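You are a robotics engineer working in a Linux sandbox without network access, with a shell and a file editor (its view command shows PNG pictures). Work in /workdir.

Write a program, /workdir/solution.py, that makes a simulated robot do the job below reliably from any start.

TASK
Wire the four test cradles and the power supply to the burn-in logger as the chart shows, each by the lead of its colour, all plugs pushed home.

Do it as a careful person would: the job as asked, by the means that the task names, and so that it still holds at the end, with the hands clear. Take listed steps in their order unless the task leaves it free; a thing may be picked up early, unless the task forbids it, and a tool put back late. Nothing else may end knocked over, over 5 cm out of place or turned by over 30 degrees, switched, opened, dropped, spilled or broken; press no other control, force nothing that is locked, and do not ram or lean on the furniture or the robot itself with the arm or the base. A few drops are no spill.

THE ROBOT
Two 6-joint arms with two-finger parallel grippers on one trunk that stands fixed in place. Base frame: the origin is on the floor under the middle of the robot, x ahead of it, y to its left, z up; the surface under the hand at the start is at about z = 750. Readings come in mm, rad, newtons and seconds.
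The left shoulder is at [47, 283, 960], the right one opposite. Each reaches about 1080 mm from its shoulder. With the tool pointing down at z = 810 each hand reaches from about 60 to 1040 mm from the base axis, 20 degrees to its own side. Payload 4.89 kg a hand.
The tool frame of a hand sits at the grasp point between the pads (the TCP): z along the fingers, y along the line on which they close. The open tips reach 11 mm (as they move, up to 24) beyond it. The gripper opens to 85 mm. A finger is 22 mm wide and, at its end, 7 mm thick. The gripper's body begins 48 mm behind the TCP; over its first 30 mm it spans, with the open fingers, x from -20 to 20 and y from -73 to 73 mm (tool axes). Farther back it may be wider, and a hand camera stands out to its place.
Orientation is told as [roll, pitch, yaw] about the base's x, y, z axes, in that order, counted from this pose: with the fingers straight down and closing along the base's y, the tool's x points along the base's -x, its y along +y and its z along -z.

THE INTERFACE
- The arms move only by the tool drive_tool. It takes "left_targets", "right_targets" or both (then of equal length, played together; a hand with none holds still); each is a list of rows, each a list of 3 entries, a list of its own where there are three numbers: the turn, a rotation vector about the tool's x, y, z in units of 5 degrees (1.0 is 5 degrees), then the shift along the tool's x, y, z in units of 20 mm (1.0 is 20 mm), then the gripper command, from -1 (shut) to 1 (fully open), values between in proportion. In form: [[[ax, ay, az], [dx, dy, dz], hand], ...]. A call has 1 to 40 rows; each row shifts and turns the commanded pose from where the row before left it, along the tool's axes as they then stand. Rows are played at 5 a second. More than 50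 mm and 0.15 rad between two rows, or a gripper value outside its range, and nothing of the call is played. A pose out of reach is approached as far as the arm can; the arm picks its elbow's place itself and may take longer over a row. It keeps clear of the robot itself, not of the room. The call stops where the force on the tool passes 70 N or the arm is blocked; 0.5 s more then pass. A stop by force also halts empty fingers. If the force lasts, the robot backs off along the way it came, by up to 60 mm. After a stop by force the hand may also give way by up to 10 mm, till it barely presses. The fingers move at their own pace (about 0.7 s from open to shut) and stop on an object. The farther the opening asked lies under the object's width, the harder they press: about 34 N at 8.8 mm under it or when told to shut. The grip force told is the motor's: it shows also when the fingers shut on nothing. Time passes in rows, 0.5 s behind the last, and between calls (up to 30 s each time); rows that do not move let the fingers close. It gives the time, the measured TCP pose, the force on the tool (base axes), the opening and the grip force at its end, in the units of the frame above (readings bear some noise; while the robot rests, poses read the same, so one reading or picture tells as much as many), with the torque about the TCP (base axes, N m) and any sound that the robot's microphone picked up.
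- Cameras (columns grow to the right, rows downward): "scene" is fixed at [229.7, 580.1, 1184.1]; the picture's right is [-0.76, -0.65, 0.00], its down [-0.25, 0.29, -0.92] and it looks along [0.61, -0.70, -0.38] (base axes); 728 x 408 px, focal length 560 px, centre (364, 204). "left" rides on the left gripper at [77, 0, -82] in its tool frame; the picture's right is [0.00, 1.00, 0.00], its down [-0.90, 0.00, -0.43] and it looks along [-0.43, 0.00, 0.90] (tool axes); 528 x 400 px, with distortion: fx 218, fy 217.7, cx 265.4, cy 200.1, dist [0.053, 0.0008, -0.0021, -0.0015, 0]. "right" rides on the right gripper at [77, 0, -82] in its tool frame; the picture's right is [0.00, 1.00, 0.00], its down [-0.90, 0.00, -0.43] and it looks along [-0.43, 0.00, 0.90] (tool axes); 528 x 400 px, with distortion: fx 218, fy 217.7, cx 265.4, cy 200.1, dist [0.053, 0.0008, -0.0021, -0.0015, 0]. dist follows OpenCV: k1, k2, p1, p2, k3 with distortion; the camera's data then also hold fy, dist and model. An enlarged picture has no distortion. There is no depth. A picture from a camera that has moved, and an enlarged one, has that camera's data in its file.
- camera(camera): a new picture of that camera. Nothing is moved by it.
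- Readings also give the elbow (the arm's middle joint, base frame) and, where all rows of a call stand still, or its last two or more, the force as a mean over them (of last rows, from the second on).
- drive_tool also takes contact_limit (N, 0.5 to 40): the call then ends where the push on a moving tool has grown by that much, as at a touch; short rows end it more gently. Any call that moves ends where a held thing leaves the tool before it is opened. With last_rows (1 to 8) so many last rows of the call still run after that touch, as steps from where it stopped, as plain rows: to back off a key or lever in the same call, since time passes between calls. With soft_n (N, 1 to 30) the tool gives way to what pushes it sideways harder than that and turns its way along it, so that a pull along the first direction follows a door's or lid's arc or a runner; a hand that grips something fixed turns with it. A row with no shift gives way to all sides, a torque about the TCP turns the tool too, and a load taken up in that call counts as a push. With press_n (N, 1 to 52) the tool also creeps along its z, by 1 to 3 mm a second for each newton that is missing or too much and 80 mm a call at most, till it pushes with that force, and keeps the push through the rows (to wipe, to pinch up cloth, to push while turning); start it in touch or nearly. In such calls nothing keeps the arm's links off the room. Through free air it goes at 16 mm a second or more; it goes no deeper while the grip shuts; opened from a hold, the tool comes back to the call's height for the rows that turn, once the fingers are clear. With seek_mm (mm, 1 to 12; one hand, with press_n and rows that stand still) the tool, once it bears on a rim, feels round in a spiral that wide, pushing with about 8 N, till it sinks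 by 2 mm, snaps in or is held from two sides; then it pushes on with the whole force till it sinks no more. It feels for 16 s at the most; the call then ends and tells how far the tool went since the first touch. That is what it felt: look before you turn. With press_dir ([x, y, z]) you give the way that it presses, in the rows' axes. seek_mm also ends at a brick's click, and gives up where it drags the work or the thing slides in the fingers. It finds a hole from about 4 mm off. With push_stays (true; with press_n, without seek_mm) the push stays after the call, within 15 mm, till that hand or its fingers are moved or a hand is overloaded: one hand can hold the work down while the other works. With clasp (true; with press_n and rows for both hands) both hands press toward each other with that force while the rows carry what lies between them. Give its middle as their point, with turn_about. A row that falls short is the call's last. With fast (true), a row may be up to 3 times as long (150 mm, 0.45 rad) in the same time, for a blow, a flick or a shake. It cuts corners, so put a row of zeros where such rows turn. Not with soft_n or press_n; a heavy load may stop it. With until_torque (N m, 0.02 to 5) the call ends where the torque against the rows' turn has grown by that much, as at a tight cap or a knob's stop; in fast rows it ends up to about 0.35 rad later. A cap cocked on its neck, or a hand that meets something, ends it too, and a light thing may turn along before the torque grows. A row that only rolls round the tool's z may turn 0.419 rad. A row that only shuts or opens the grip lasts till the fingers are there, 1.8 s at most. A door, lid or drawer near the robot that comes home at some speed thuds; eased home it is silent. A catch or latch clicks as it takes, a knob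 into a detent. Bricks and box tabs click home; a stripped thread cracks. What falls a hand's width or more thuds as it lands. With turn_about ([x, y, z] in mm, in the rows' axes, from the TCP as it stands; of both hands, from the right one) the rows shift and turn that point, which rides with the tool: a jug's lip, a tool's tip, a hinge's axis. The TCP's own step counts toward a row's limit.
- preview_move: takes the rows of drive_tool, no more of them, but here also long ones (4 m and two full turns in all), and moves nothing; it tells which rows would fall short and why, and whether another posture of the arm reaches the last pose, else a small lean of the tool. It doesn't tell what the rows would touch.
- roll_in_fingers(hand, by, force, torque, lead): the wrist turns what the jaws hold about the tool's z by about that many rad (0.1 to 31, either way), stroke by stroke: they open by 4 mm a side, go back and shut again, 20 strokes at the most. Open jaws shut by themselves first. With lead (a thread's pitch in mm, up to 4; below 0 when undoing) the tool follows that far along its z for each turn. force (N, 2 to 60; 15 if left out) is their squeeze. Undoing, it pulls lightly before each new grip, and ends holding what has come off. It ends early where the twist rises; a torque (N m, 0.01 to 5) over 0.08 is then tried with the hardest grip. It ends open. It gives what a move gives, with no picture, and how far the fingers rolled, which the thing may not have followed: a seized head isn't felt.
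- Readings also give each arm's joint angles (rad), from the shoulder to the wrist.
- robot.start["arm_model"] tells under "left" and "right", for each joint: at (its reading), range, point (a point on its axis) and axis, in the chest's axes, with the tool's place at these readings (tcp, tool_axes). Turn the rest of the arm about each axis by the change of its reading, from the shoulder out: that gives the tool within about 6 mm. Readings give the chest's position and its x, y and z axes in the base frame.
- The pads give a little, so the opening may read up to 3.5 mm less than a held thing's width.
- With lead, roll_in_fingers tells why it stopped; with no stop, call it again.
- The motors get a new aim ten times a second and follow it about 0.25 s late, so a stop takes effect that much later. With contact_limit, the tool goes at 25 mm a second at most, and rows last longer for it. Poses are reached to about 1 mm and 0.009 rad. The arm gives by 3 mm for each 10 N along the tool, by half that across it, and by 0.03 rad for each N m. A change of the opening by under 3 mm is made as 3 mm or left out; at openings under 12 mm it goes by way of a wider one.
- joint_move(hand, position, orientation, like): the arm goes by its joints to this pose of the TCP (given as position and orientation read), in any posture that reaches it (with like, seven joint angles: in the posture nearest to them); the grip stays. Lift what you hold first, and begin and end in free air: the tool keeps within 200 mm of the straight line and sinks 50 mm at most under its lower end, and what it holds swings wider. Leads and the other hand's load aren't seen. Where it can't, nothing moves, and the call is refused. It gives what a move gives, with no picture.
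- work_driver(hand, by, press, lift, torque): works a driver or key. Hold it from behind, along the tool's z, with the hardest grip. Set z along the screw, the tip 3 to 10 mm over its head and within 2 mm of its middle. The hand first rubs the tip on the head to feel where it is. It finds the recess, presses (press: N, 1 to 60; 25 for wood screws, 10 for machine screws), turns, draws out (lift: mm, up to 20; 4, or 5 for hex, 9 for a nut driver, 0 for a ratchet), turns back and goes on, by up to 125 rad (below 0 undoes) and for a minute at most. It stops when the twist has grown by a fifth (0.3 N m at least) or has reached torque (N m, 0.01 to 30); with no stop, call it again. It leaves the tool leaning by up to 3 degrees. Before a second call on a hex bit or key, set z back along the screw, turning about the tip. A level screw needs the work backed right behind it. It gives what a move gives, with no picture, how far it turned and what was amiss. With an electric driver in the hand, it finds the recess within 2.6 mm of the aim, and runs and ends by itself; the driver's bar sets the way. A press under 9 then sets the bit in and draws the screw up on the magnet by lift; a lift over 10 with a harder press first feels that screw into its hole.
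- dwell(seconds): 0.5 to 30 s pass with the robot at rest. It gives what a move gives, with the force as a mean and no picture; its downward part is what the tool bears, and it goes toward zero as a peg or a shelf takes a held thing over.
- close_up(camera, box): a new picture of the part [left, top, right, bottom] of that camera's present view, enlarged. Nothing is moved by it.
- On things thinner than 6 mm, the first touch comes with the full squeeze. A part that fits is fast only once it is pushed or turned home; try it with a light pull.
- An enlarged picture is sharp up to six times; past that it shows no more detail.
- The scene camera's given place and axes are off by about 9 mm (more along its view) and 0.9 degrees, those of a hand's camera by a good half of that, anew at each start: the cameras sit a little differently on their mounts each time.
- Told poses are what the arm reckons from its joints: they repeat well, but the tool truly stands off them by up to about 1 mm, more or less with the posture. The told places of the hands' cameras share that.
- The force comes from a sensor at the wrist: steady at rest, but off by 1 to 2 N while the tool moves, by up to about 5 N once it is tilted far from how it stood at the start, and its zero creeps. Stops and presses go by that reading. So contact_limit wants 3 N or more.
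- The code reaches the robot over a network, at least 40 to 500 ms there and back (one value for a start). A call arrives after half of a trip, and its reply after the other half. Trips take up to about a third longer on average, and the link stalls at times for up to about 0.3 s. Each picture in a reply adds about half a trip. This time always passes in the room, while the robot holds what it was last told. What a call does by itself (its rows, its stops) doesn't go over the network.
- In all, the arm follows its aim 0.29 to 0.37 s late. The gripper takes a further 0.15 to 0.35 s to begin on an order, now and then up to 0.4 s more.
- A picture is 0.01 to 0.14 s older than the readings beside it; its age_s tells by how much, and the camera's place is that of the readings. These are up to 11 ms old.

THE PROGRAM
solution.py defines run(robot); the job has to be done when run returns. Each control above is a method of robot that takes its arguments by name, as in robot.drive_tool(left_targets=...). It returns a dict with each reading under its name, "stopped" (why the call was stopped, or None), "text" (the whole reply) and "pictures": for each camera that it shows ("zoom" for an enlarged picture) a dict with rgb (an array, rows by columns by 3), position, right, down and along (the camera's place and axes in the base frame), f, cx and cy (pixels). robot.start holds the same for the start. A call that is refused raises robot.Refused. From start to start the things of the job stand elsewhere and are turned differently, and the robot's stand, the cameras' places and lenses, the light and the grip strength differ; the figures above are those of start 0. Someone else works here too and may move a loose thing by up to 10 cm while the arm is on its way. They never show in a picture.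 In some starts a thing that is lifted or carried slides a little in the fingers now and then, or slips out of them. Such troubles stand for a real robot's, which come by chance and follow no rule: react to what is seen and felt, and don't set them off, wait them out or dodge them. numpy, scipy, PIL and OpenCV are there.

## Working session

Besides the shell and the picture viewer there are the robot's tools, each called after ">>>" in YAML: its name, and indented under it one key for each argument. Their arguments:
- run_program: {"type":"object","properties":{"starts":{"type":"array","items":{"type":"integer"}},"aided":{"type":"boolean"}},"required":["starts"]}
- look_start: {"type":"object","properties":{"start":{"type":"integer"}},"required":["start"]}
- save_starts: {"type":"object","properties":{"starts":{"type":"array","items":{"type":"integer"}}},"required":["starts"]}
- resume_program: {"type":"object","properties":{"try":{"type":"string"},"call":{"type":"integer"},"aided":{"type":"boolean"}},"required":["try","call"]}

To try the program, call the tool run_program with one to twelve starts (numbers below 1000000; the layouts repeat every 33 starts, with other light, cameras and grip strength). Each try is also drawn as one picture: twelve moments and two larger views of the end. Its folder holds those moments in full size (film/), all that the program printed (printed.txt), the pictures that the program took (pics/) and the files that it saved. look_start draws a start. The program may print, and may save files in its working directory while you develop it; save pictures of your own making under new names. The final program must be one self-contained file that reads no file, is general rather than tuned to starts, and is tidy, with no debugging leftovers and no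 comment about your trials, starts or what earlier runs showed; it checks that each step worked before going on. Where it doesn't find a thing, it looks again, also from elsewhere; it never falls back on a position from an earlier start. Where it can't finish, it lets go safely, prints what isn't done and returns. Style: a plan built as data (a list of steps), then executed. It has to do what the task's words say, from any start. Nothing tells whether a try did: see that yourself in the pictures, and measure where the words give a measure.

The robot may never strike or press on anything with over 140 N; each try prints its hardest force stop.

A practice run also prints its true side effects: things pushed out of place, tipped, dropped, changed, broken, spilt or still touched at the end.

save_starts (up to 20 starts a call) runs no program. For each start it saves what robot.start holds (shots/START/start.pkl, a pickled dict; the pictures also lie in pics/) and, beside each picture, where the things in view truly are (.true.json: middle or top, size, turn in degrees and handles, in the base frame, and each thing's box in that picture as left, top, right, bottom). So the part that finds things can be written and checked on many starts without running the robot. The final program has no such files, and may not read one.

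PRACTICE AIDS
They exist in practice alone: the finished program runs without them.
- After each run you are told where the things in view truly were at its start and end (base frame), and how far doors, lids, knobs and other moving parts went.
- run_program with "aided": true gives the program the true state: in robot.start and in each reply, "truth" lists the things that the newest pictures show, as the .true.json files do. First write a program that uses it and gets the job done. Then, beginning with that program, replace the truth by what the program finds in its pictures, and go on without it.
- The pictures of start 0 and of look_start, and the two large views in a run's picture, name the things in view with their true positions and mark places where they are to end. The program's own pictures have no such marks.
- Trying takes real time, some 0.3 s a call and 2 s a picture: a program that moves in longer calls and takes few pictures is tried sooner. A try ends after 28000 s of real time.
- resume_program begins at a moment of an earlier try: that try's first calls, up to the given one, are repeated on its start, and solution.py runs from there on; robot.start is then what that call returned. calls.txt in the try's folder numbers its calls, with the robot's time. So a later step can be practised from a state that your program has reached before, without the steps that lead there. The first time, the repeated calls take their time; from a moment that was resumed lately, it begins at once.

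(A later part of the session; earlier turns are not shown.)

View /workdir/runs/040_start549/film.png

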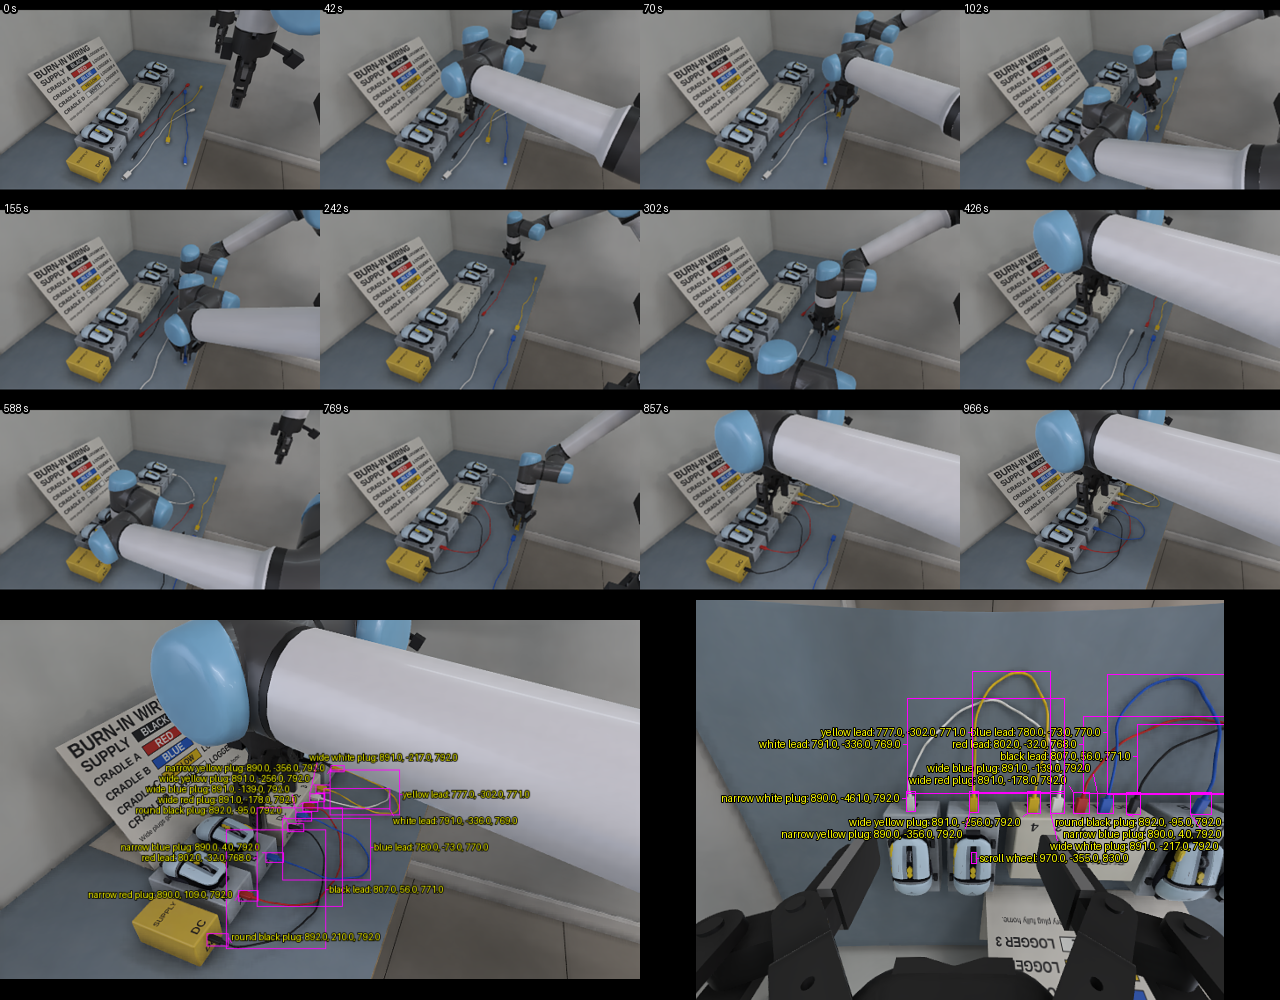

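>>> run_program:
  starts: [559,560,561,562,563,564,565,566,567,568,569,570]

```text
start 559: the program ran to its end; ended at 692 s after 377 calls; force stops 0; side effects: none; picture: runs/041_start559/film.png
truly, at the start (base frame, mm): black lead middle [812.0, -1.0, 752.0]; round black plug middle [817.0, 221.0, 754.0], turned -1.0 degrees; round black plug middle [808.0, -222.0, 754.0], turned 179.0 degrees; red lead middle [763.0, -60.0, 752.0]; narrow red plug middle [762.0, 160.0, 754.0], turned 0.0 degrees; wide red plug middle [763.0, -282.0, 754.0], turned -180.0 degrees; blue lead middle [690.0, 1.0, 755.0]; narrow blue plug middle [723.0, 217.0, 755.0], turned -2.0 degrees; wide blue plug middle [644.0, -214.0, 754.0], turned 172.0 degrees; yellow lead middle [684.0, -107.0, 752.0]; wide yellow plug middle [717.0, 111.0, 754.0], turned -3.0 degrees; narrow yellow plug middle [646.0, -323.0, 754.0], turned 175.0 degrees; white lead middle [668.0, -69.0, 753.0]; wide white plug middle [650.0, 151.0, 754.0], turned 5.0 degrees; narrow white plug middle [688.0, -288.0, 754.0], turned -175.0 degrees; scroll wheel middle [920.0, -255.0, 830.0], turned to -0.0 degrees (shut 0.0, open 360.0)
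truly, at the end (base frame, mm): black lead middle [757.0, 157.0, 770.0]; round black plug middle [842.0, 310.0, 792.0], turned -90.0 degrees; round black plug middle [842.0, 5.0, 792.0], turned -91.0 degrees; red lead middle [752.0, 65.0, 769.0]; narrow red plug middle [840.0, 210.0, 792.0], turned -90.0 degrees; wide red plug middle [841.0, -78.0, 792.0], turned -90.0 degrees; blue lead middle [730.0, 27.0, 770.0]; narrow blue plug middle [840.0, 105.0, 792.0], turned -90.0 degrees; wide blue plug middle [841.0, -39.0, 792.0], turned -90.0 degrees; yellow lead middle [727.0, -204.0, 769.0]; wide yellow plug middle [841.0, -156.0, 792.0], turned -90.0 degrees; narrow yellow plug middle [840.0, -255.0, 792.0], turned -90.0 degrees; white lead middle [740.0, -235.0, 773.0]; wide white plug middle [841.0, -117.0, 792.0], turned -90.0 degrees; narrow white plug middle [840.0, -361.0, 792.0], turned -90.0 degrees; scroll wheel middle [921.0, 210.0, 830.0], turned to -0.0 degrees (shut 0.0, open 360.0)
truly, parts that move: scroll wheel turns from 0 (shut) to 360 (open) degrees: -0 at the start, -0 to -0 on the way, -0 at the end; right mouse button turns from 0 (shut) to 1 (open) degrees: -0 at the start, -0 to -0 on the way, -0 at the end; left mouse button turns from 0 (shut) to 1 (open) degrees: -0 at the start, -0 to -0 on the way, -0 at the end

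start 560: the program ran to its end; ended at 873 s after 439 calls; force stops 0; side effects: none; picture: runs/041_start560/film.png
truly, at the start (base frame, mm): black lead middle [771.0, 106.0, 753.0]; round black plug middle [785.0, 326.0, 754.0], turned 2.0 degrees; round black plug middle [715.0, -106.0, 754.0], turned 159.0 degrees; red lead middle [812.0, 28.0, 753.0]; narrow red plug middle [816.0, 248.0, 754.0], turned -2.0 degrees; wide red plug middle [832.0, -191.0, 754.0], turned -167.0 degrees; blue lead middle [810.0, -50.0, 752.0]; narrow blue plug middle [828.0, 169.0, 754.0], turned -5.0 degrees; wide blue plug middle [786.0, -269.0, 754.0], turned 175.0 degrees; yellow lead middle [754.0, 13.0, 752.0]; wide yellow plug middle [754.0, 234.0, 754.0], turned 0.0 degrees; narrow yellow plug middle [753.0, -208.0, 754.0], turned 180.0 degrees; white lead middle [657.0, 90.0, 752.0]; wide white plug middle [677.0, 311.0, 754.0], turned -5.0 degrees; narrow white plug middle [638.0, -129.0, 754.0], turned 175.0 degrees; scroll wheel middle [921.0, 260.0, 830.0], turned to -0.0 degrees (shut 0.0, open 360.0)
truly, at the end (base frame, mm): black lead middle [757.0, 207.0, 769.0]; round black plug middle [842.0, 360.0, 792.0], turned -90.0 degrees; round black plug middle [842.0, 55.0, 792.0], turned -90.0 degrees; red lead middle [752.0, 114.0, 769.0]; narrow red plug middle [840.0, 259.0, 792.0], turned -90.0 degrees; wide red plug middle [841.0, -28.0, 792.0], turned -90.0 degrees; blue lead middle [730.0, 76.0, 769.0]; narrow blue plug middle [840.0, 154.0, 792.0], turned -90.0 degrees; wide blue plug middle [841.0, 10.0, 791.0], turned -90.0 degrees; yellow lead middle [727.0, -151.0, 771.0]; wide yellow plug middle [841.0, -106.0, 792.0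], turned -90.0 degrees; narrow yellow plug middle [840.0, -205.0, 792.0], turned -90.0 degrees; white lead middle [741.0, -187.0, 770.0]; wide white plug middle [841.0, -67.0, 792.0], turned -90.0 degrees; narrow white plug middle [840.0, -310.0, 792.0], turned -90.0 degrees; scroll wheel middle [921.0, 260.0, 830.0], turned to -0.0 degrees (shut 0.0, open 360.0)
truly, parts that move: scroll wheel turns from 0 (shut) to 360 (open) degrees: -0 at the start, -0 to -0 on the way, -0 at the end; right mouse button turns from 0 (shut) to 1 (open) degrees: -0 at the start, -0 to -0 on the way, -0 at the end; left mouse button turns from 0 (shut) to 1 (open) degrees: -0 at the start, -0 to -0 on the way, -0 at the end

start 561: the program ran to its end; ended at 720 s after 381 calls; force stops 0; side effects: none; picture: runs/041_start561/film.png
truly, at the start (base frame, mm): black lead middle [814.0, 78.0, 752.0]; round black plug middle [809.0, 300.0, 754.0], turned 1.0 degrees; round black plug middle [820.0, -144.0, 754.0], turned -179.0 degrees; red lead middle [782.0, 10.0, 752.0]; narrow red plug middle [781.0, 231.0, 754.0], turned 0.0 degrees; wide red plug middle [782.0, -211.0, 754.0], turned -180.0 degrees; blue lead middle [731.0, 3.0, 752.0]; narrow blue plug middle [736.0, 223.0, 754.0], turned -1.0 degrees; wide blue plug middle [725.0, -218.0, 754.0], turned 179.0 degrees; yellow lead middle [699.0, -151.0, 752.0]; wide yellow plug middle [712.0, 70.0, 754.0], turned -3.0 degrees; narrow yellow plug middle [686.0, -371.0, 754.0], turned 177.0 degrees; white lead middle [632.0, -47.0, 752.0]; wide white plug middle [629.0, 174.0, 754.0], turned 1.0 degrees; narrow white plug middle [636.0, -268.0, 754.0], turned -179.0 degrees; scroll wheel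 middle [920.0, 210.0, 830.0], turned to -0.0 degrees (shut 0.0, open 360.0)
truly, at the end (base frame, mm): black lead middle [757.0, 157.0, 769.0]; round black plug middle [842.0, 310.0, 792.0], turned -90.0 degrees; round black plug middle [842.0, 5.0, 792.0], turned -90.0 degrees; red lead middle [752.0, 63.0, 769.0]; narrow red plug middle [840.0, 210.0, 792.0], turned -90.0 degrees; wide red plug middle [841.0, -78.0, 792.0], turned -90.0 degrees; blue lead middle [730.0, 27.0, 770.0]; narrow blue plug middle [840.0, 105.0, 792.0], turned -90.0 degrees; wide blue plug middle [841.0, -39.0, 792.0], turned -90.0 degrees; yellow lead middle [727.0, -201.0, 771.0]; wide yellow plug middle [841.0, -156.0, 792.0], turned -90.0 degrees; narrow yellow plug middle [840.0, -255.0, 792.0], turned -90.0 degrees; white lead middle [741.0, -237.0, 770.0]; wide white plug middle [841.0, -117.0, 792.0], turned -90.0 degrees; narrow white plug middle [840.0, -360.0, 792.0], turned -90.0 degrees; scroll wheel middle [920.0, -255.0, 830.0], turned to -0.0 degrees (shut 0.0, open 360.0)
truly, parts that move: scroll wheel turns from 0 (shut) to 360 (open) degrees: -0 at the start, -0 to -0 on the way, -0 at the end; right mouse button turns from 0 (shut) to 1 (open) degrees: -0 at the start, -0 to -0 on the way, -0 at the end; left mouse button turns from 0 (shut) to 1 (open) degrees: -0 at the start, -0 to -0 on the way, -0 at the end

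start 562: the program ran to its end; ended at 766 s after 408 calls; force stops 0; side effects: none; picture: runs/041_start562/film.png
truly, at the start (base frame, mm): black lead middle [815.0, 6.0, 752.0]; round black plug middle [831.0, 227.0, 754.0], turned -4.0 degrees; round black plug middle [798.0, -215.0, 754.0], turned 176.0 degrees; red lead middle [776.0, -114.0, 753.0]; narrow red plug middle [741.0, 102.0, 755.0], turned 18.0 degrees; wide red plug middle [784.0, -335.0, 754.0], turned -179.0 degrees; blue lead middle [773.0, 84.0, 752.0]; narrow blue plug middle [818.0, 299.0, 754.0], turned -12.0 degrees; wide blue plug middle [727.0, -133.0, 754.0], turned 168.0 degrees; yellow lead middle [670.0, -135.0, 753.0]; wide yellow plug middle [629.0, 81.0, 754.0], turned 1.0 degrees; narrow yellow plug middle [712.0, -350.0, 754.0], turned -169.0 degrees; white lead middle [662.0, 10.0, 752.0]; wide white plug middle [674.0, 229.0, 754.0], turned -3.0 degrees; narrow white plug middle [649.0, -208.0, 754.0], turned -175.0 degrees
truly, at the end (base frame, mm): black lead middle [758.0, 157.0, 769.0]; round black plug middle [842.0, 310.0, 792.0], turned -90.0 degrees; round black plug middle [842.0, 5.0, 792.0], turned -90.0 degrees; red lead middle [752.0, 64.0, 769.0]; narrow red plug middle [840.0, 209.0, 792.0], turned -90.0 degrees; wide red plug middle [841.0, -78.0, 792.0], turned -90.0 degrees; blue lead middle [730.0, 27.0, 770.0]; narrow blue plug middle [840.0, 104.0, 792.0], turned -90.0 degrees; wide blue plug middle [841.0, -39.0, 792.0], turned -90.0 degrees; yellow lead middle [727.0, -202.0, 771.0]; wide yellow plug middle [841.0, -156.0, 792.0], turned -90.0 degrees; narrow yellow plug middle [840.0, -255.0, 792.0], turned -90.0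 degrees; white lead middle [741.0, -237.0, 770.0]; wide white plug middle [841.0, -117.0, 792.0], turned -90.0 degrees; narrow white plug middle [840.0, -360.0, 792.0], turned -90.0 degrees; scroll wheel middle [921.0, 210.0, 830.0], turned to -0.0 degrees (shut 0.0, open 360.0)
truly, parts that move: scroll wheel turns from 0 (shut) to 360 (open) degrees: -0 at the start, -0 to -0 on the way, -0 at the end; right mouse button turns from 0 (shut) to 1 (open) degrees: -0 at the start, -0 to -0 on the way, -0 at the end; left mouse button turns from 0 (shut) to 1 (open) degrees: -0 at the start, -0 to -0 on the way, -0 at the end

start 563: the program ran to its end; ended at 829 s after 377 calls; force stops 0; side effects: none; picture: runs/041_start563/film.png
truly, at the start (base frame, mm): black lead middle [792.0, 25.0, 753.0]; round black plug middle [773.0, 244.0, 755.0], turned 2.0 degrees; round black plug middle [788.0, -194.0, 754.0], turned -180.0 degrees; red lead middle [812.0, -179.0, 752.0]; narrow red plug middle [818.0, 41.0, 754.0], turned -2.0 degrees; wide red plug middle [804.0, -400.0, 754.0], turned 178.0 degrees; blue lead middle [766.0, 81.0, 752.0]; narrow blue plug middle [798.0, 299.0, 754.0], turned -5.0 degrees; wide blue plug middle [740.0, -138.0, 754.0], turned 172.0 degrees; yellow lead middle [696.0, -203.0, 752.0]; wide yellow plug middle [703.0, 19.0, 754.0], turned -2.0 degrees; narrow yellow plug middle [688.0, -423.0, 754.0], turned 178.0 degrees; white lead middle [670.0, -33.0, 752.0]; wide white plug middle [692.0, 188.0, 754.0], turned -5.0 degrees; narrow white plug middle [649.0, -252.0, 754.0], turned 175.0 degrees; scroll wheel middle [920.0, -255.0, 830.0], turned to -0.0 degrees (shut 0.0, open 360.0)
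truly, at the end (base frame, mm): black lead middle [758.0, 157.0, 769.0]; round black plug middle [842.0, 310.0, 792.0], turned -90.0 degrees; round black plug middle [842.0, 5.0, 792.0], turned -90.0 degrees; red lead middle [752.0, 64.0, 769.0]; narrow red plug middle [840.0, 209.0, 792.0], turned -90.0 degrees; wide red plug middle [841.0, -78.0, 791.0], turned -90.0 degrees; blue lead middle [730.0, 27.0, 770.0]; narrow blue plug middle [840.0, 104.0, 792.0], turned -90.0 degrees; wide blue plug middle [841.0, -39.0, 792.0], turned -90.0 degrees; yellow lead middle [727.0, -201.0, 770.0]; wide yellow plug middle [841.0, -156.0, 792.0], turned -90.0 degrees; narrow yellow plug middle [840.0, -255.0, 792.0], turned -90.0 degrees; white lead middle [741.0, -237.0, 769.0]; wide white plug middle [841.0, -117.0, 792.0], turned -90.0 degrees; narrow white plug middle [840.0, -360.0, 792.0], turned -90.0 degrees; scroll wheel middle [921.0, 210.0, 830.0], turned to -0.0 degrees (shut 0.0, open 360.0)
truly, parts that move: scroll wheel turns from 0 (shut) to 360 (open) degrees: -0 at the start, -0 to -0 on the way, -0 at the end; right mouse button turns from 0 (shut) to 1 (open) degrees: -0 at the start, -0 to -0 on the way, -0 at the end; left mouse button turns from 0 (shut) to 1 (open) degrees: -0 at the start, -0 to -0 on the way, -0 at the end

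start 564: the program ran to its end; ended at 766 s after 406 calls; force stops 0; side effects: none; picture: runs/041_start564/film.png
truly, at the start (base frame, mm): black lead middle [793.0, 33.0, 753.0]; round black plug middle [782.0, 254.0, 754.0], turned 4.0 degrees; round black plug middle [805.0, -188.0, 755.0], turned -175.0 degrees; red lead middle [775.0, -57.0, 752.0]; narrow red plug middle [746.0, 161.0, 754.0], turned 15.0 degrees; wide red plug middle [792.0, -277.0, 754.0], turned 179.0 degrees; blue lead middle [727.0, -1.0, 752.0]; narrow blue plug middle [720.0, 219.0, 754.0], turned 2.0 degrees; wide blue plug middle [733.0, -223.0, 754.0], turned -178.0 degrees; yellow lead middle [778.0, -156.0, 753.0]; wide yellow plug middle [822.0, 59.0, 754.0], turned -8.0 degrees; narrow yellow plug middle [757.0, -369.0, 754.0], turned -170.0 degrees; white lead middle [645.0, -73.0, 752.0]; wide white plug middle [678.0, 146.0, 754.0], turned -8.0 degrees; narrow white plug middle [613.0, -291.0, 754.0], turned 172.0 degrees; scroll wheel middle [920.0, 210.0, 830.0], turned to -0.0 degrees (shut 0.0, open 360.0)
truly, at the end (base frame, mm): black lead middle [756.0, 155.0, 771.0]; round black plug middle [842.0, 310.0, 792.0], turned -90.0 degrees; round black plug middle [842.0, 5.0, 791.0], turned -90.0 degrees; red lead middle [752.0, 66.0, 768.0]; narrow red plug middle [840.0, 210.0, 792.0], turned -90.0 degrees; wide red plug middle [841.0, -78.0, 792.0], turned -90.0 degrees; blue lead middle [730.0, 27.0, 769.0]; narrow blue plug middle [840.0, 105.0, 792.0], turned -90.0 degrees; wide blue plug middle [841.0, -39.0, 792.0], turned -90.0 degrees; yellow lead middle [727.0, -201.0, 771.0]; wide yellow plug middle [841.0, -156.0, 792.0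], turned -90.0 degrees; narrow yellow plug middle [840.0, -255.0, 792.0], turned -90.0 degrees; white lead middle [741.0, -237.0, 770.0]; wide white plug middle [841.0, -117.0, 792.0], turned -90.0 degrees; narrow white plug middle [840.0, -360.0, 792.0], turned -90.0 degrees; scroll wheel middle [920.0, 210.0, 830.0], turned to -0.0 degrees (shut 0.0, open 360.0)
truly, parts that move: scroll wheel turns from 0 (shut) to 360 (open) degrees: -0 at the start, -0 to -0 on the way, -0 at the end; right mouse button turns from 0 (shut) to 1 (open) degrees: -0 at the start, -0 to -0 on the way, -0 at the end; left mouse button turns from 0 (shut) to 1 (open) degrees: -0 at the start, -0 to -0 on the way, -0 at the end

start 565: the program ran to its end; ended at 775 s after 403 calls; force stops 0; side effects: none; picture: runs/041_start565/film.png
truly, at the start (base frame, mm): black lead middle [814.0, 89.0, 752.0]; round black plug middle [807.0, 311.0, 754.0], turned 2.0 degrees; round black plug middle [820.0, -132.0, 754.0], turned -178.0 degrees; red lead middle [799.0, 0.0, 752.0]; narrow red plug middle [776.0, 219.0, 754.0], turned 6.0 degrees; wide red plug middle [821.0, -220.0, 754.0], turned -174.0 degrees; blue lead middle [672.0, -21.0, 753.0]; narrow blue plug middle [718.0, 193.0, 754.0], turned -14.0 degrees; wide blue plug middle [644.0, -240.0, 754.0], turned 170.0 degrees; yellow lead middle [731.0, -139.0, 752.0]; wide yellow plug middle [707.0, 81.0, 754.0], turned 13.0 degrees; narrow yellow plug middle [752.0, -358.0, 754.0], turned -174.0 degrees; white lead middle [663.0, -103.0, 752.0]; wide white plug middle [647.0, 116.0, 754.0], turned 5.0 degrees; narrow white plug middle [680.0, -321.0, 754.0], turned -180.0 degrees
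truly, at the end (base frame, mm): black lead middle [757.0, 157.0, 769.0]; round black plug middle [842.0, 310.0, 792.0], turned -90.0 degrees; round black plug middle [842.0, 5.0, 792.0], turned -90.0 degrees; red lead middle [752.0, 64.0, 768.0]; narrow red plug middle [840.0, 209.0, 791.0], turned -90.0 degrees; wide red plug middle [841.0, -78.0, 792.0], turned -90.0 degrees; blue lead middle [730.0, 27.0, 770.0]; narrow blue plug middle [840.0, 105.0, 792.0], turned -90.0 degrees; wide blue plug middle [841.0, -39.0, 792.0], turned -90.0 degrees; yellow lead middle [727.0, -202.0, 771.0]; wide yellow plug middle [841.0, -156.0, 792.0], turned -90.0 degrees; narrow yellow plug middle [840.0, -255.0, 792.0], turned -90.0 degrees; white lead middle [741.0, -237.0, 770.0]; wide white plug middle [841.0, -117.0, 792.0], turned -90.0 degrees; narrow white plug middle [840.0, -360.0, 792.0], turned -90.0 degrees; scroll wheel middle [921.0, 210.0, 830.0], turned to -0.0 degrees (shut 0.0, open 360.0)
truly, parts that move: scroll wheel turns from 0 (shut) to 360 (open) degrees: -0 at the start, -0 to -0 on the way, -0 at the end; right mouse button turns from 0 (shut) to 1 (open) degrees: -0 at the start, -0 to -0 on the way, -0 at the end; left mouse button turns from 0 (shut) to 1 (open) degrees: -0 at the start, -0 to -0 on the way, -0 at the end

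start 566: the program ran to its end; ended at 781 s after 405 calls; force stops 0; side effects: none; picture: runs/041_start566/film.png
truly, at the start (base frame, mm): black lead middle [811.0, 41.0, 752.0]; round black plug middle [808.0, 263.0, 754.0], turned 0.0 degrees; round black plug middle [814.0, -180.0, 754.0], turned -179.0 degrees; red lead middle [772.0, -115.0, 753.0]; narrow red plug middle [779.0, 93.0, 754.0], turned -24.0 degrees; wide red plug middle [762.0, -330.0, 754.0], turned 174.0 degrees; blue lead middle [739.0, 48.0, 752.0]; narrow blue plug middle [739.0, 268.0, 754.0], turned 0.0 degrees; wide blue plug middle [734.0, -174.0, 757.0], turned 178.0 degrees; yellow lead middle [769.0, -64.0, 753.0]; wide yellow plug middle [822.0, 151.0, 755.0], turned -15.0 degrees; narrow yellow plug middle [716.0, -277.0, 754.0], turned 166.0 degrees; white lead middle [657.0, -75.0, 752.0]; wide white plug middle [678.0, 145.0, 754.0], turned -5.0 degrees; narrow white plug middle [636.0, -295.0, 754.0], turned 175.0 degrees; scroll wheel middle [921.0, 210.0, 830.0], turned to -0.0 degrees (shut 0.0, open 360.0)
truly, at the end (base frame, mm): black lead middle [758.0, 157.0, 770.0]; round black plug middle [842.0, 310.0, 792.0], turned -90.0 degrees; round black plug middle [842.0, 5.0, 792.0], turned -90.0 degrees; red lead middle [752.0, 65.0, 769.0]; narrow red plug middle [840.0, 209.0, 792.0], turned -90.0 degrees; wide red plug middle [841.0, -78.0, 792.0], turned -90.0 degrees; blue lead middle [730.0, 27.0, 770.0]; narrow blue plug middle [840.0, 104.0, 792.0], turned -90.0 degrees; wide blue plug middle [841.0, -39.0, 792.0], turned -90.0 degrees; yellow lead middle [727.0, -202.0, 771.0]; wide yellow plug middle [841.0, -156.0, 792.0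], turned -90.0 degrees; narrow yellow plug middle [840.0, -255.0, 792.0], turned -90.0 degrees; white lead middle [741.0, -237.0, 770.0]; wide white plug middle [841.0, -117.0, 792.0], turned -90.0 degrees; narrow white plug middle [840.0, -360.0, 792.0], turned -90.0 degrees; scroll wheel middle [920.0, -255.0, 830.0], turned to -0.0 degrees (shut 0.0, open 360.0)
truly, parts that move: scroll wheel turns from 0 (shut) to 360 (open) degrees: -0 at the start, -0 to -0 on the way, -0 at the end; right mouse button turns from 0 (shut) to 1 (open) degrees: -0 at the start, -0 to -0 on the way, -0 at the end; left mouse button turns from 0 (shut) to 1 (open) degrees: -0 at the start, -0 to -0 on the way, -0 at the end

start 567: the program ran to its end; ended at 773 s after 386 calls; force stops 0; side effects: none; picture: runs/041_start567/film.png
truly, at the start (base frame, mm): black lead middle [816.0, -110.0, 752.0]; round black plug middle [811.0, 112.0, 754.0], turned 1.0 degrees; round black plug middle [820.0, -331.0, 754.0], turned -179.0 degrees; red lead middle [773.0, -95.0, 752.0]; narrow red plug middle [772.0, 124.0, 754.0], turned -2.0 degrees; wide red plug middle [770.0, -316.0, 754.0], turned 180.0 degrees; blue lead middle [764.0, 22.0, 753.0]; narrow blue plug middle [801.0, 236.0, 754.0], turned -9.0 degrees; wide blue plug middle [734.0, -193.0, 754.0], turned -176.0 degrees; yellow lead middle [675.0, -135.0, 752.0]; wide yellow plug middle [627.0, 81.0, 754.0], turned 9.0 degrees; narrow yellow plug middle [721.0, -350.0, 754.0], turned -168.0 degrees; white lead middle [681.0, 28.0, 753.0]; wide white plug middle [737.0, 241.0, 754.0], turned -12.0 degrees; narrow white plug middle [641.0, -185.0, 754.0], turned -176.0 degrees; scroll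 wheel middle [920.0, -305.0, 830.0], turned to -0.0 degrees (shut 0.0, open 360.0)
truly, at the end (base frame, mm): black lead middle [757.0, 107.0, 769.0]; round black plug middle [842.0, 260.0, 791.0], turned -90.0 degrees; round black plug middle [842.0, -45.0, 792.0], turned -90.0 degrees; red lead middle [752.0, 14.0, 769.0]; narrow red plug middle [840.0, 159.0, 792.0], turned -90.0 degrees; wide red plug middle [841.0, -128.0, 792.0], turned -90.0 degrees; blue lead middle [730.0, -23.0, 770.0]; narrow blue plug middle [840.0, 54.0, 792.0], turned -90.0 degrees; wide blue plug middle [841.0, -89.0, 792.0], turned -90.0 degrees; yellow lead middle [727.0, -253.0, 769.0]; wide yellow plug middle [841.0, -206.0, 792.0], turned -90.0 degrees; narrow yellow plug middle [840.0, -305.0, 792.0], turned -90.0 degrees; white lead middle [740.0, -285.0, 774.0]; wide white plug middle [841.0, -167.0, 792.0], turned -90.0 degrees; narrow white plug middle [840.0, -410.0, 792.0], turned -90.0 degrees; scroll wheel middle [921.0, 160.0, 830.0], turned to -0.0 degrees (shut 0.0, open 360.0)
truly, parts that move: scroll wheel turns from 0 (shut) to 360 (open) degrees: -0 at the start, -0 to -0 on the way, -0 at the end; right mouse button turns from 0 (shut) to 1 (open) degrees: -0 at the start, -0 to -0 on the way, -0 at the end; left mouse button turns from 0 (shut) to 1 (open) degrees: -0 at the start, -0 to -0 on the way, -0 at the end; yellow thumb button slides from 0 (shut) to 1 (open) mm: -0 at the start, -0 to -0 on the way, -0 at the end

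start 568: the program ran to its end; ended at 824 s after 407 calls; force stops 0; side effects: none; picture: runs/041_start568/film.png
truly, at the start (base frame, mm): black lead middle [830.0, -38.0, 752.0]; round black plug middle [828.0, 184.0, 754.0], turned 0.0 degrees; round black plug middle [832.0, -260.0, 754.0], turned -180.0 degrees; red lead middle [796.0, 29.0, 752.0]; narrow red plug middle [816.0, 248.0, 754.0], turned -5.0 degrees; wide red plug middle [776.0, -192.0, 754.0], turned 175.0 degrees; blue lead middle [723.0, 62.0, 752.0]; narrow blue plug middle [715.0, 282.0, 754.0], turned 2.0 degrees; wide blue plug middle [730.0, -160.0, 754.0], turned -178.0 degrees; yellow lead middle [683.0, -185.0, 752.0]; wide yellow plug middle [710.0, 35.0, 754.0], turned -7.0 degrees; narrow yellow plug middle [656.0, -404.0, 754.0], turned 176.0 degrees; white lead middle [661.0, -90.0, 753.0]; wide white plug middle [637.0, 130.0, 754.0], turned 5.0 degrees; narrow white plug middle [723.0, -298.0, 754.0], turned -152.0 degrees; scroll wheel middle [921.0, 210.0, 830.0], turned to -0.0 degrees (shut 0.0, open 360.0)
truly, at the end (base frame, mm): black lead middle [757.0, 157.0, 769.0]; round black plug middle [842.0, 310.0, 791.0], turned -90.0 degrees; round black plug middle [842.0, 5.0, 792.0], turned -90.0 degrees; red lead middle [752.0, 64.0, 768.0]; narrow red plug middle [840.0, 209.0, 792.0], turned -90.0 degrees; wide red plug middle [841.0, -78.0, 792.0], turned -90.0 degrees; blue lead middle [730.0, 27.0, 770.0]; narrow blue plug middle [840.0, 104.0, 792.0], turned -90.0 degrees; wide blue plug middle [841.0, -39.0, 792.0], turned -90.0 degrees; yellow lead middle [727.0, -203.0, 769.0]; wide yellow plug middle [841.0, -156.0, 792.0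], turned -90.0 degrees; narrow yellow plug middle [840.0, -255.0, 792.0], turned -90.0 degrees; white lead middle [740.0, -235.0, 774.0]; wide white plug middle [841.0, -117.0, 792.0], turned -90.0 degrees; narrow white plug middle [840.0, -360.0, 792.0], turned -90.0 degrees; scroll wheel middle [920.0, -255.0, 830.0], turned to -0.0 degrees (shut 0.0, open 360.0)
truly, parts that move: scroll wheel turns from 0 (shut) to 360 (open) degrees: -0 at the start, -0 to -0 on the way, -0 at the end; right mouse button turns from 0 (shut) to 1 (open) degrees: -0 at the start, -0 to -0 on the way, -0 at the end; left mouse button turns from 0 (shut) to 1 (open) degrees: -0 at the start, -0 to -0 on the way, -0 at the end

start 569: the program ran to its end; ended at 832 s after 382 calls; force stops 0; side effects: none; picture: runs/041_start569/film.png
truly, at the start (base frame, mm): black lead middle [874.0, 36.0, 752.0]; round black plug middle [878.0, 258.0, 754.0], turned -1.0 degrees; round black plug middle [871.0, -186.0, 754.0], turned 179.0 degrees; red lead middle [851.0, -61.0, 752.0]; narrow red plug middle [859.0, 159.0, 754.0], turned 1.0 degrees; wide red plug middle [834.0, -282.0, 754.0], turned 175.0 degrees; blue lead middle [790.0, 7.0, 752.0]; narrow blue plug middle [797.0, 228.0, 754.0], turned -2.0 degrees; wide blue plug middle [782.0, -214.0, 754.0], turned 178.0 degrees; yellow lead middle [752.0, -218.0, 753.0]; wide yellow plug middle [693.0, -7.0, 754.0], turned 14.0 degrees; narrow yellow plug middle [796.0, -432.0, 754.0], turned -165.0 degrees; white lead middle [724.0, -5.0, 752.0]; wide white plug middle [714.0, 214.0, 754.0], turned -2.0 degrees; narrow white plug middle [710.0, -221.0, 754.0], turned -180.0 degrees
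truly, at the end (base frame, mm): black lead middle [807.0, 107.0, 769.0]; round black plug middle [892.0, 260.0, 792.0], turned -90.0 degrees; round black plug middle [892.0, -45.0, 792.0], turned -90.0 degrees; red lead middle [802.0, 14.0, 769.0]; narrow red plug middle [890.0, 159.0, 792.0], turned -90.0 degrees; wide red plug middle [891.0, -128.0, 792.0], turned -90.0 degrees; blue lead middle [780.0, -23.0, 770.0]; narrow blue plug middle [890.0, 54.0, 792.0], turned -90.0 degrees; wide blue plug middle [891.0, -89.0, 792.0], turned -90.0 degrees; yellow lead middle [777.0, -252.0, 771.0]; wide yellow plug middle [891.0, -206.0, 792.0], turned -90.0 degrees; narrow yellow plug middle [890.0, -306.0, 792.0], turned -90.0 degrees; white lead middle [791.0, -287.0, 770.0]; wide white plug middle [891.0, -167.0, 792.0], turned -90.0 degrees; narrow white plug middle [890.0, -411.0, 792.0], turned -90.0 degrees; scroll wheel middle [970.0, -305.0, 830.0], turned to -0.0 degrees (shut 0.0, open 360.0)
truly, parts that move: scroll wheel turns from 0 (shut) to 360 (open) degrees: -0 at the start, -0 to -0 on the way, -0 at the end; right mouse button turns from 0 (shut) to 1 (open) degrees: -0 at the start, -0 to -0 on the way, -0 at the end; left mouse button turns from 0 (shut) to 1 (open) degrees: -0 at the start, -0 to -0 on the way, -0 at the end; yellow thumb button slides from 0 (shut) to 1 (open) mm: -0 at the start, -0 to -0 on the way, -0 at the end

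start 570: the program ran to its end; ended at 691 s after 380 calls; force stops 0; side effects: none; picture: runs/041_start570/film.png
truly, at the start (base frame, mm): black lead middle [787.0, 165.0, 752.0]; round black plug middle [789.0, 386.0, 754.0], turned -1.0 degrees; round black plug middle [786.0, -54.0, 754.0], turned -170.0 degrees; red lead middle [762.0, 12.0, 753.0]; narrow red plug middle [756.0, 232.0, 754.0], turned 1.0 degrees; wide red plug middle [766.0, -210.0, 754.0], turned -178.0 degrees; blue lead middle [792.0, 73.0, 753.0]; narrow blue plug middle [773.0, 292.0, 754.0], turned 5.0 degrees; wide blue plug middle [807.0, -148.0, 754.0], turned -176.0 degrees; yellow lead middle [765.0, -114.0, 752.0]; wide yellow plug middle [705.0, 100.0, 754.0], turned 15.0 degrees; narrow yellow plug middle [825.0, -326.0, 754.0], turned -164.0 degrees; white lead middle [698.0, -41.0, 752.0]; wide white plug middle [673.0, 179.0, 754.0], turned 7.0 degrees; narrow white plug middle [724.0, -260.0, 754.0], turned -173.0 degrees; scroll wheel middle [920.0, -260.0, 830.0], turned to -0.0 degrees (shut 0.0, open 360.0)
truly, at the end (base frame, mm): black lead middle [757.0, 257.0, 769.0]; round black plug middle [842.0, 410.0, 792.0], turned -90.0 degrees; round black plug middle [842.0, 105.0, 792.0], turned -90.0 degrees; red lead middle [752.0, 164.0, 768.0]; narrow red plug middle [840.0, 310.0, 791.0], turned -90.0 degrees; wide red plug middle [841.0, 21.0, 792.0], turned -90.0 degrees; blue lead middle [730.0, 127.0, 770.0]; narrow blue plug middle [840.0, 205.0, 792.0], turned -90.0 degrees; wide blue plug middle [841.0, 60.0, 792.0], turned -90.0 degrees; yellow lead middle [727.0, -102.0, 771.0]; wide yellow plug middle [841.0, -56.0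, 792.0], turned -90.0 degrees; narrow yellow plug middle [840.0, -155.0, 792.0], turned -90.0 degrees; white lead middle [741.0, -137.0, 770.0]; wide white plug middle [841.0, -17.0, 792.0], turned -90.0 degrees; narrow white plug middle [840.0, -260.0, 792.0], turned -90.0 degrees; scroll wheel middle [921.0, 310.0, 830.0], turned to -0.0 degrees (shut 0.0, open 360.0)
truly, parts that move: scroll wheel turns from 0 (shut) to 360 (open) degrees: -0 at the start, -0 to -0 on the way, -0 at the end; right mouse button turns from 0 (shut) to 1 (open) degrees: -0 at the start, -0 to -0 on the way, -0 at the end; left mouse button turns from 0 (shut) to 1 (open) degrees: -0 at the start, -0 to -0 on the way, -0 at the end
```

```bash
cd /workdir; md5sum solution.py runs/039_start536/solution.py runs/041_start570/solution.py; grep -H . runs/039_*/printed.txt runs/04[01]_*/printed.txt; sed -n '60,64p' runs/041_start560/calls.txt | cut -c1-260; echo; grep -h -o -i -E 'thud|slip[a-z]*|left the tool|blocked|pop[a-z]*|knock[a-z]*' runs/039_*/calls.txt runs/04[01]_*/calls.txt | sort | uniq -c; grep -n -B12 -A3 'held back' solution.py | cut -c1-130; sed -n 1,10p solution.py
```

```text
83812ee993269b559cef794e62bb9b9e  solution.py
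83812ee993269b559cef794e62bb9b9e  runs/039_start536/solution.py
83812ee993269b559cef794e62bb9b9e  runs/041_start570/solution.py
runs/039_start519/printed.txt:setback with the black lead: the plug was held back
60 96.0 s drive_tool
61 97.6 s drive_tool
62 99.4 s drive_tool
63 103.2 s drive_tool
64 115.7 s drive_tool

1455-            if any(hand.gap < gap - 1.5 or np.linalg.norm(hand.force - hand.idle_force) > steady
1456-                   for hand, gap in gaps.items()):
1457-                break
1458-        return False
1459-
1460-    def carry(self, *stages):
1461-        widths = {hand: min(hand.gap, PLUG_HEIGHT) for hand in stages[0]}
1462-        for goals in stages:
1463-            arrived = self.feel(goals, 45, TUG - 1.5)
1464-            if any(hand.gap < width - 1.5 for hand, width in widths.items()):
1465-                raise Trouble("the plug slipped out")
1466-            if not arrived:
1467:                raise Trouble("the plug was held back")
1468-
1469-    def lifted(self, hands, height=CARRY_Z):
1470-        """The stages that lead up to carrying height and clear of the boxes."""
"""Wire the four test cradles and the power supply to the burn-in logger.

The hand cameras are first calibrated against the fingers they ride with. They then find the
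sockets, read the chart and map the leads, and from that a list of steps is built. The first steps
lift the loose leads off one another and lay each out straight in a lane of its own; the others each
take one plug and push it into its socket until it snaps home. The bench is looked over after every
step, and if the step did not come off, the list is built anew from what is then seen.

Lengths are in mm and angles in degrees; places are in the base frame unless a name says otherwise.
"""
```

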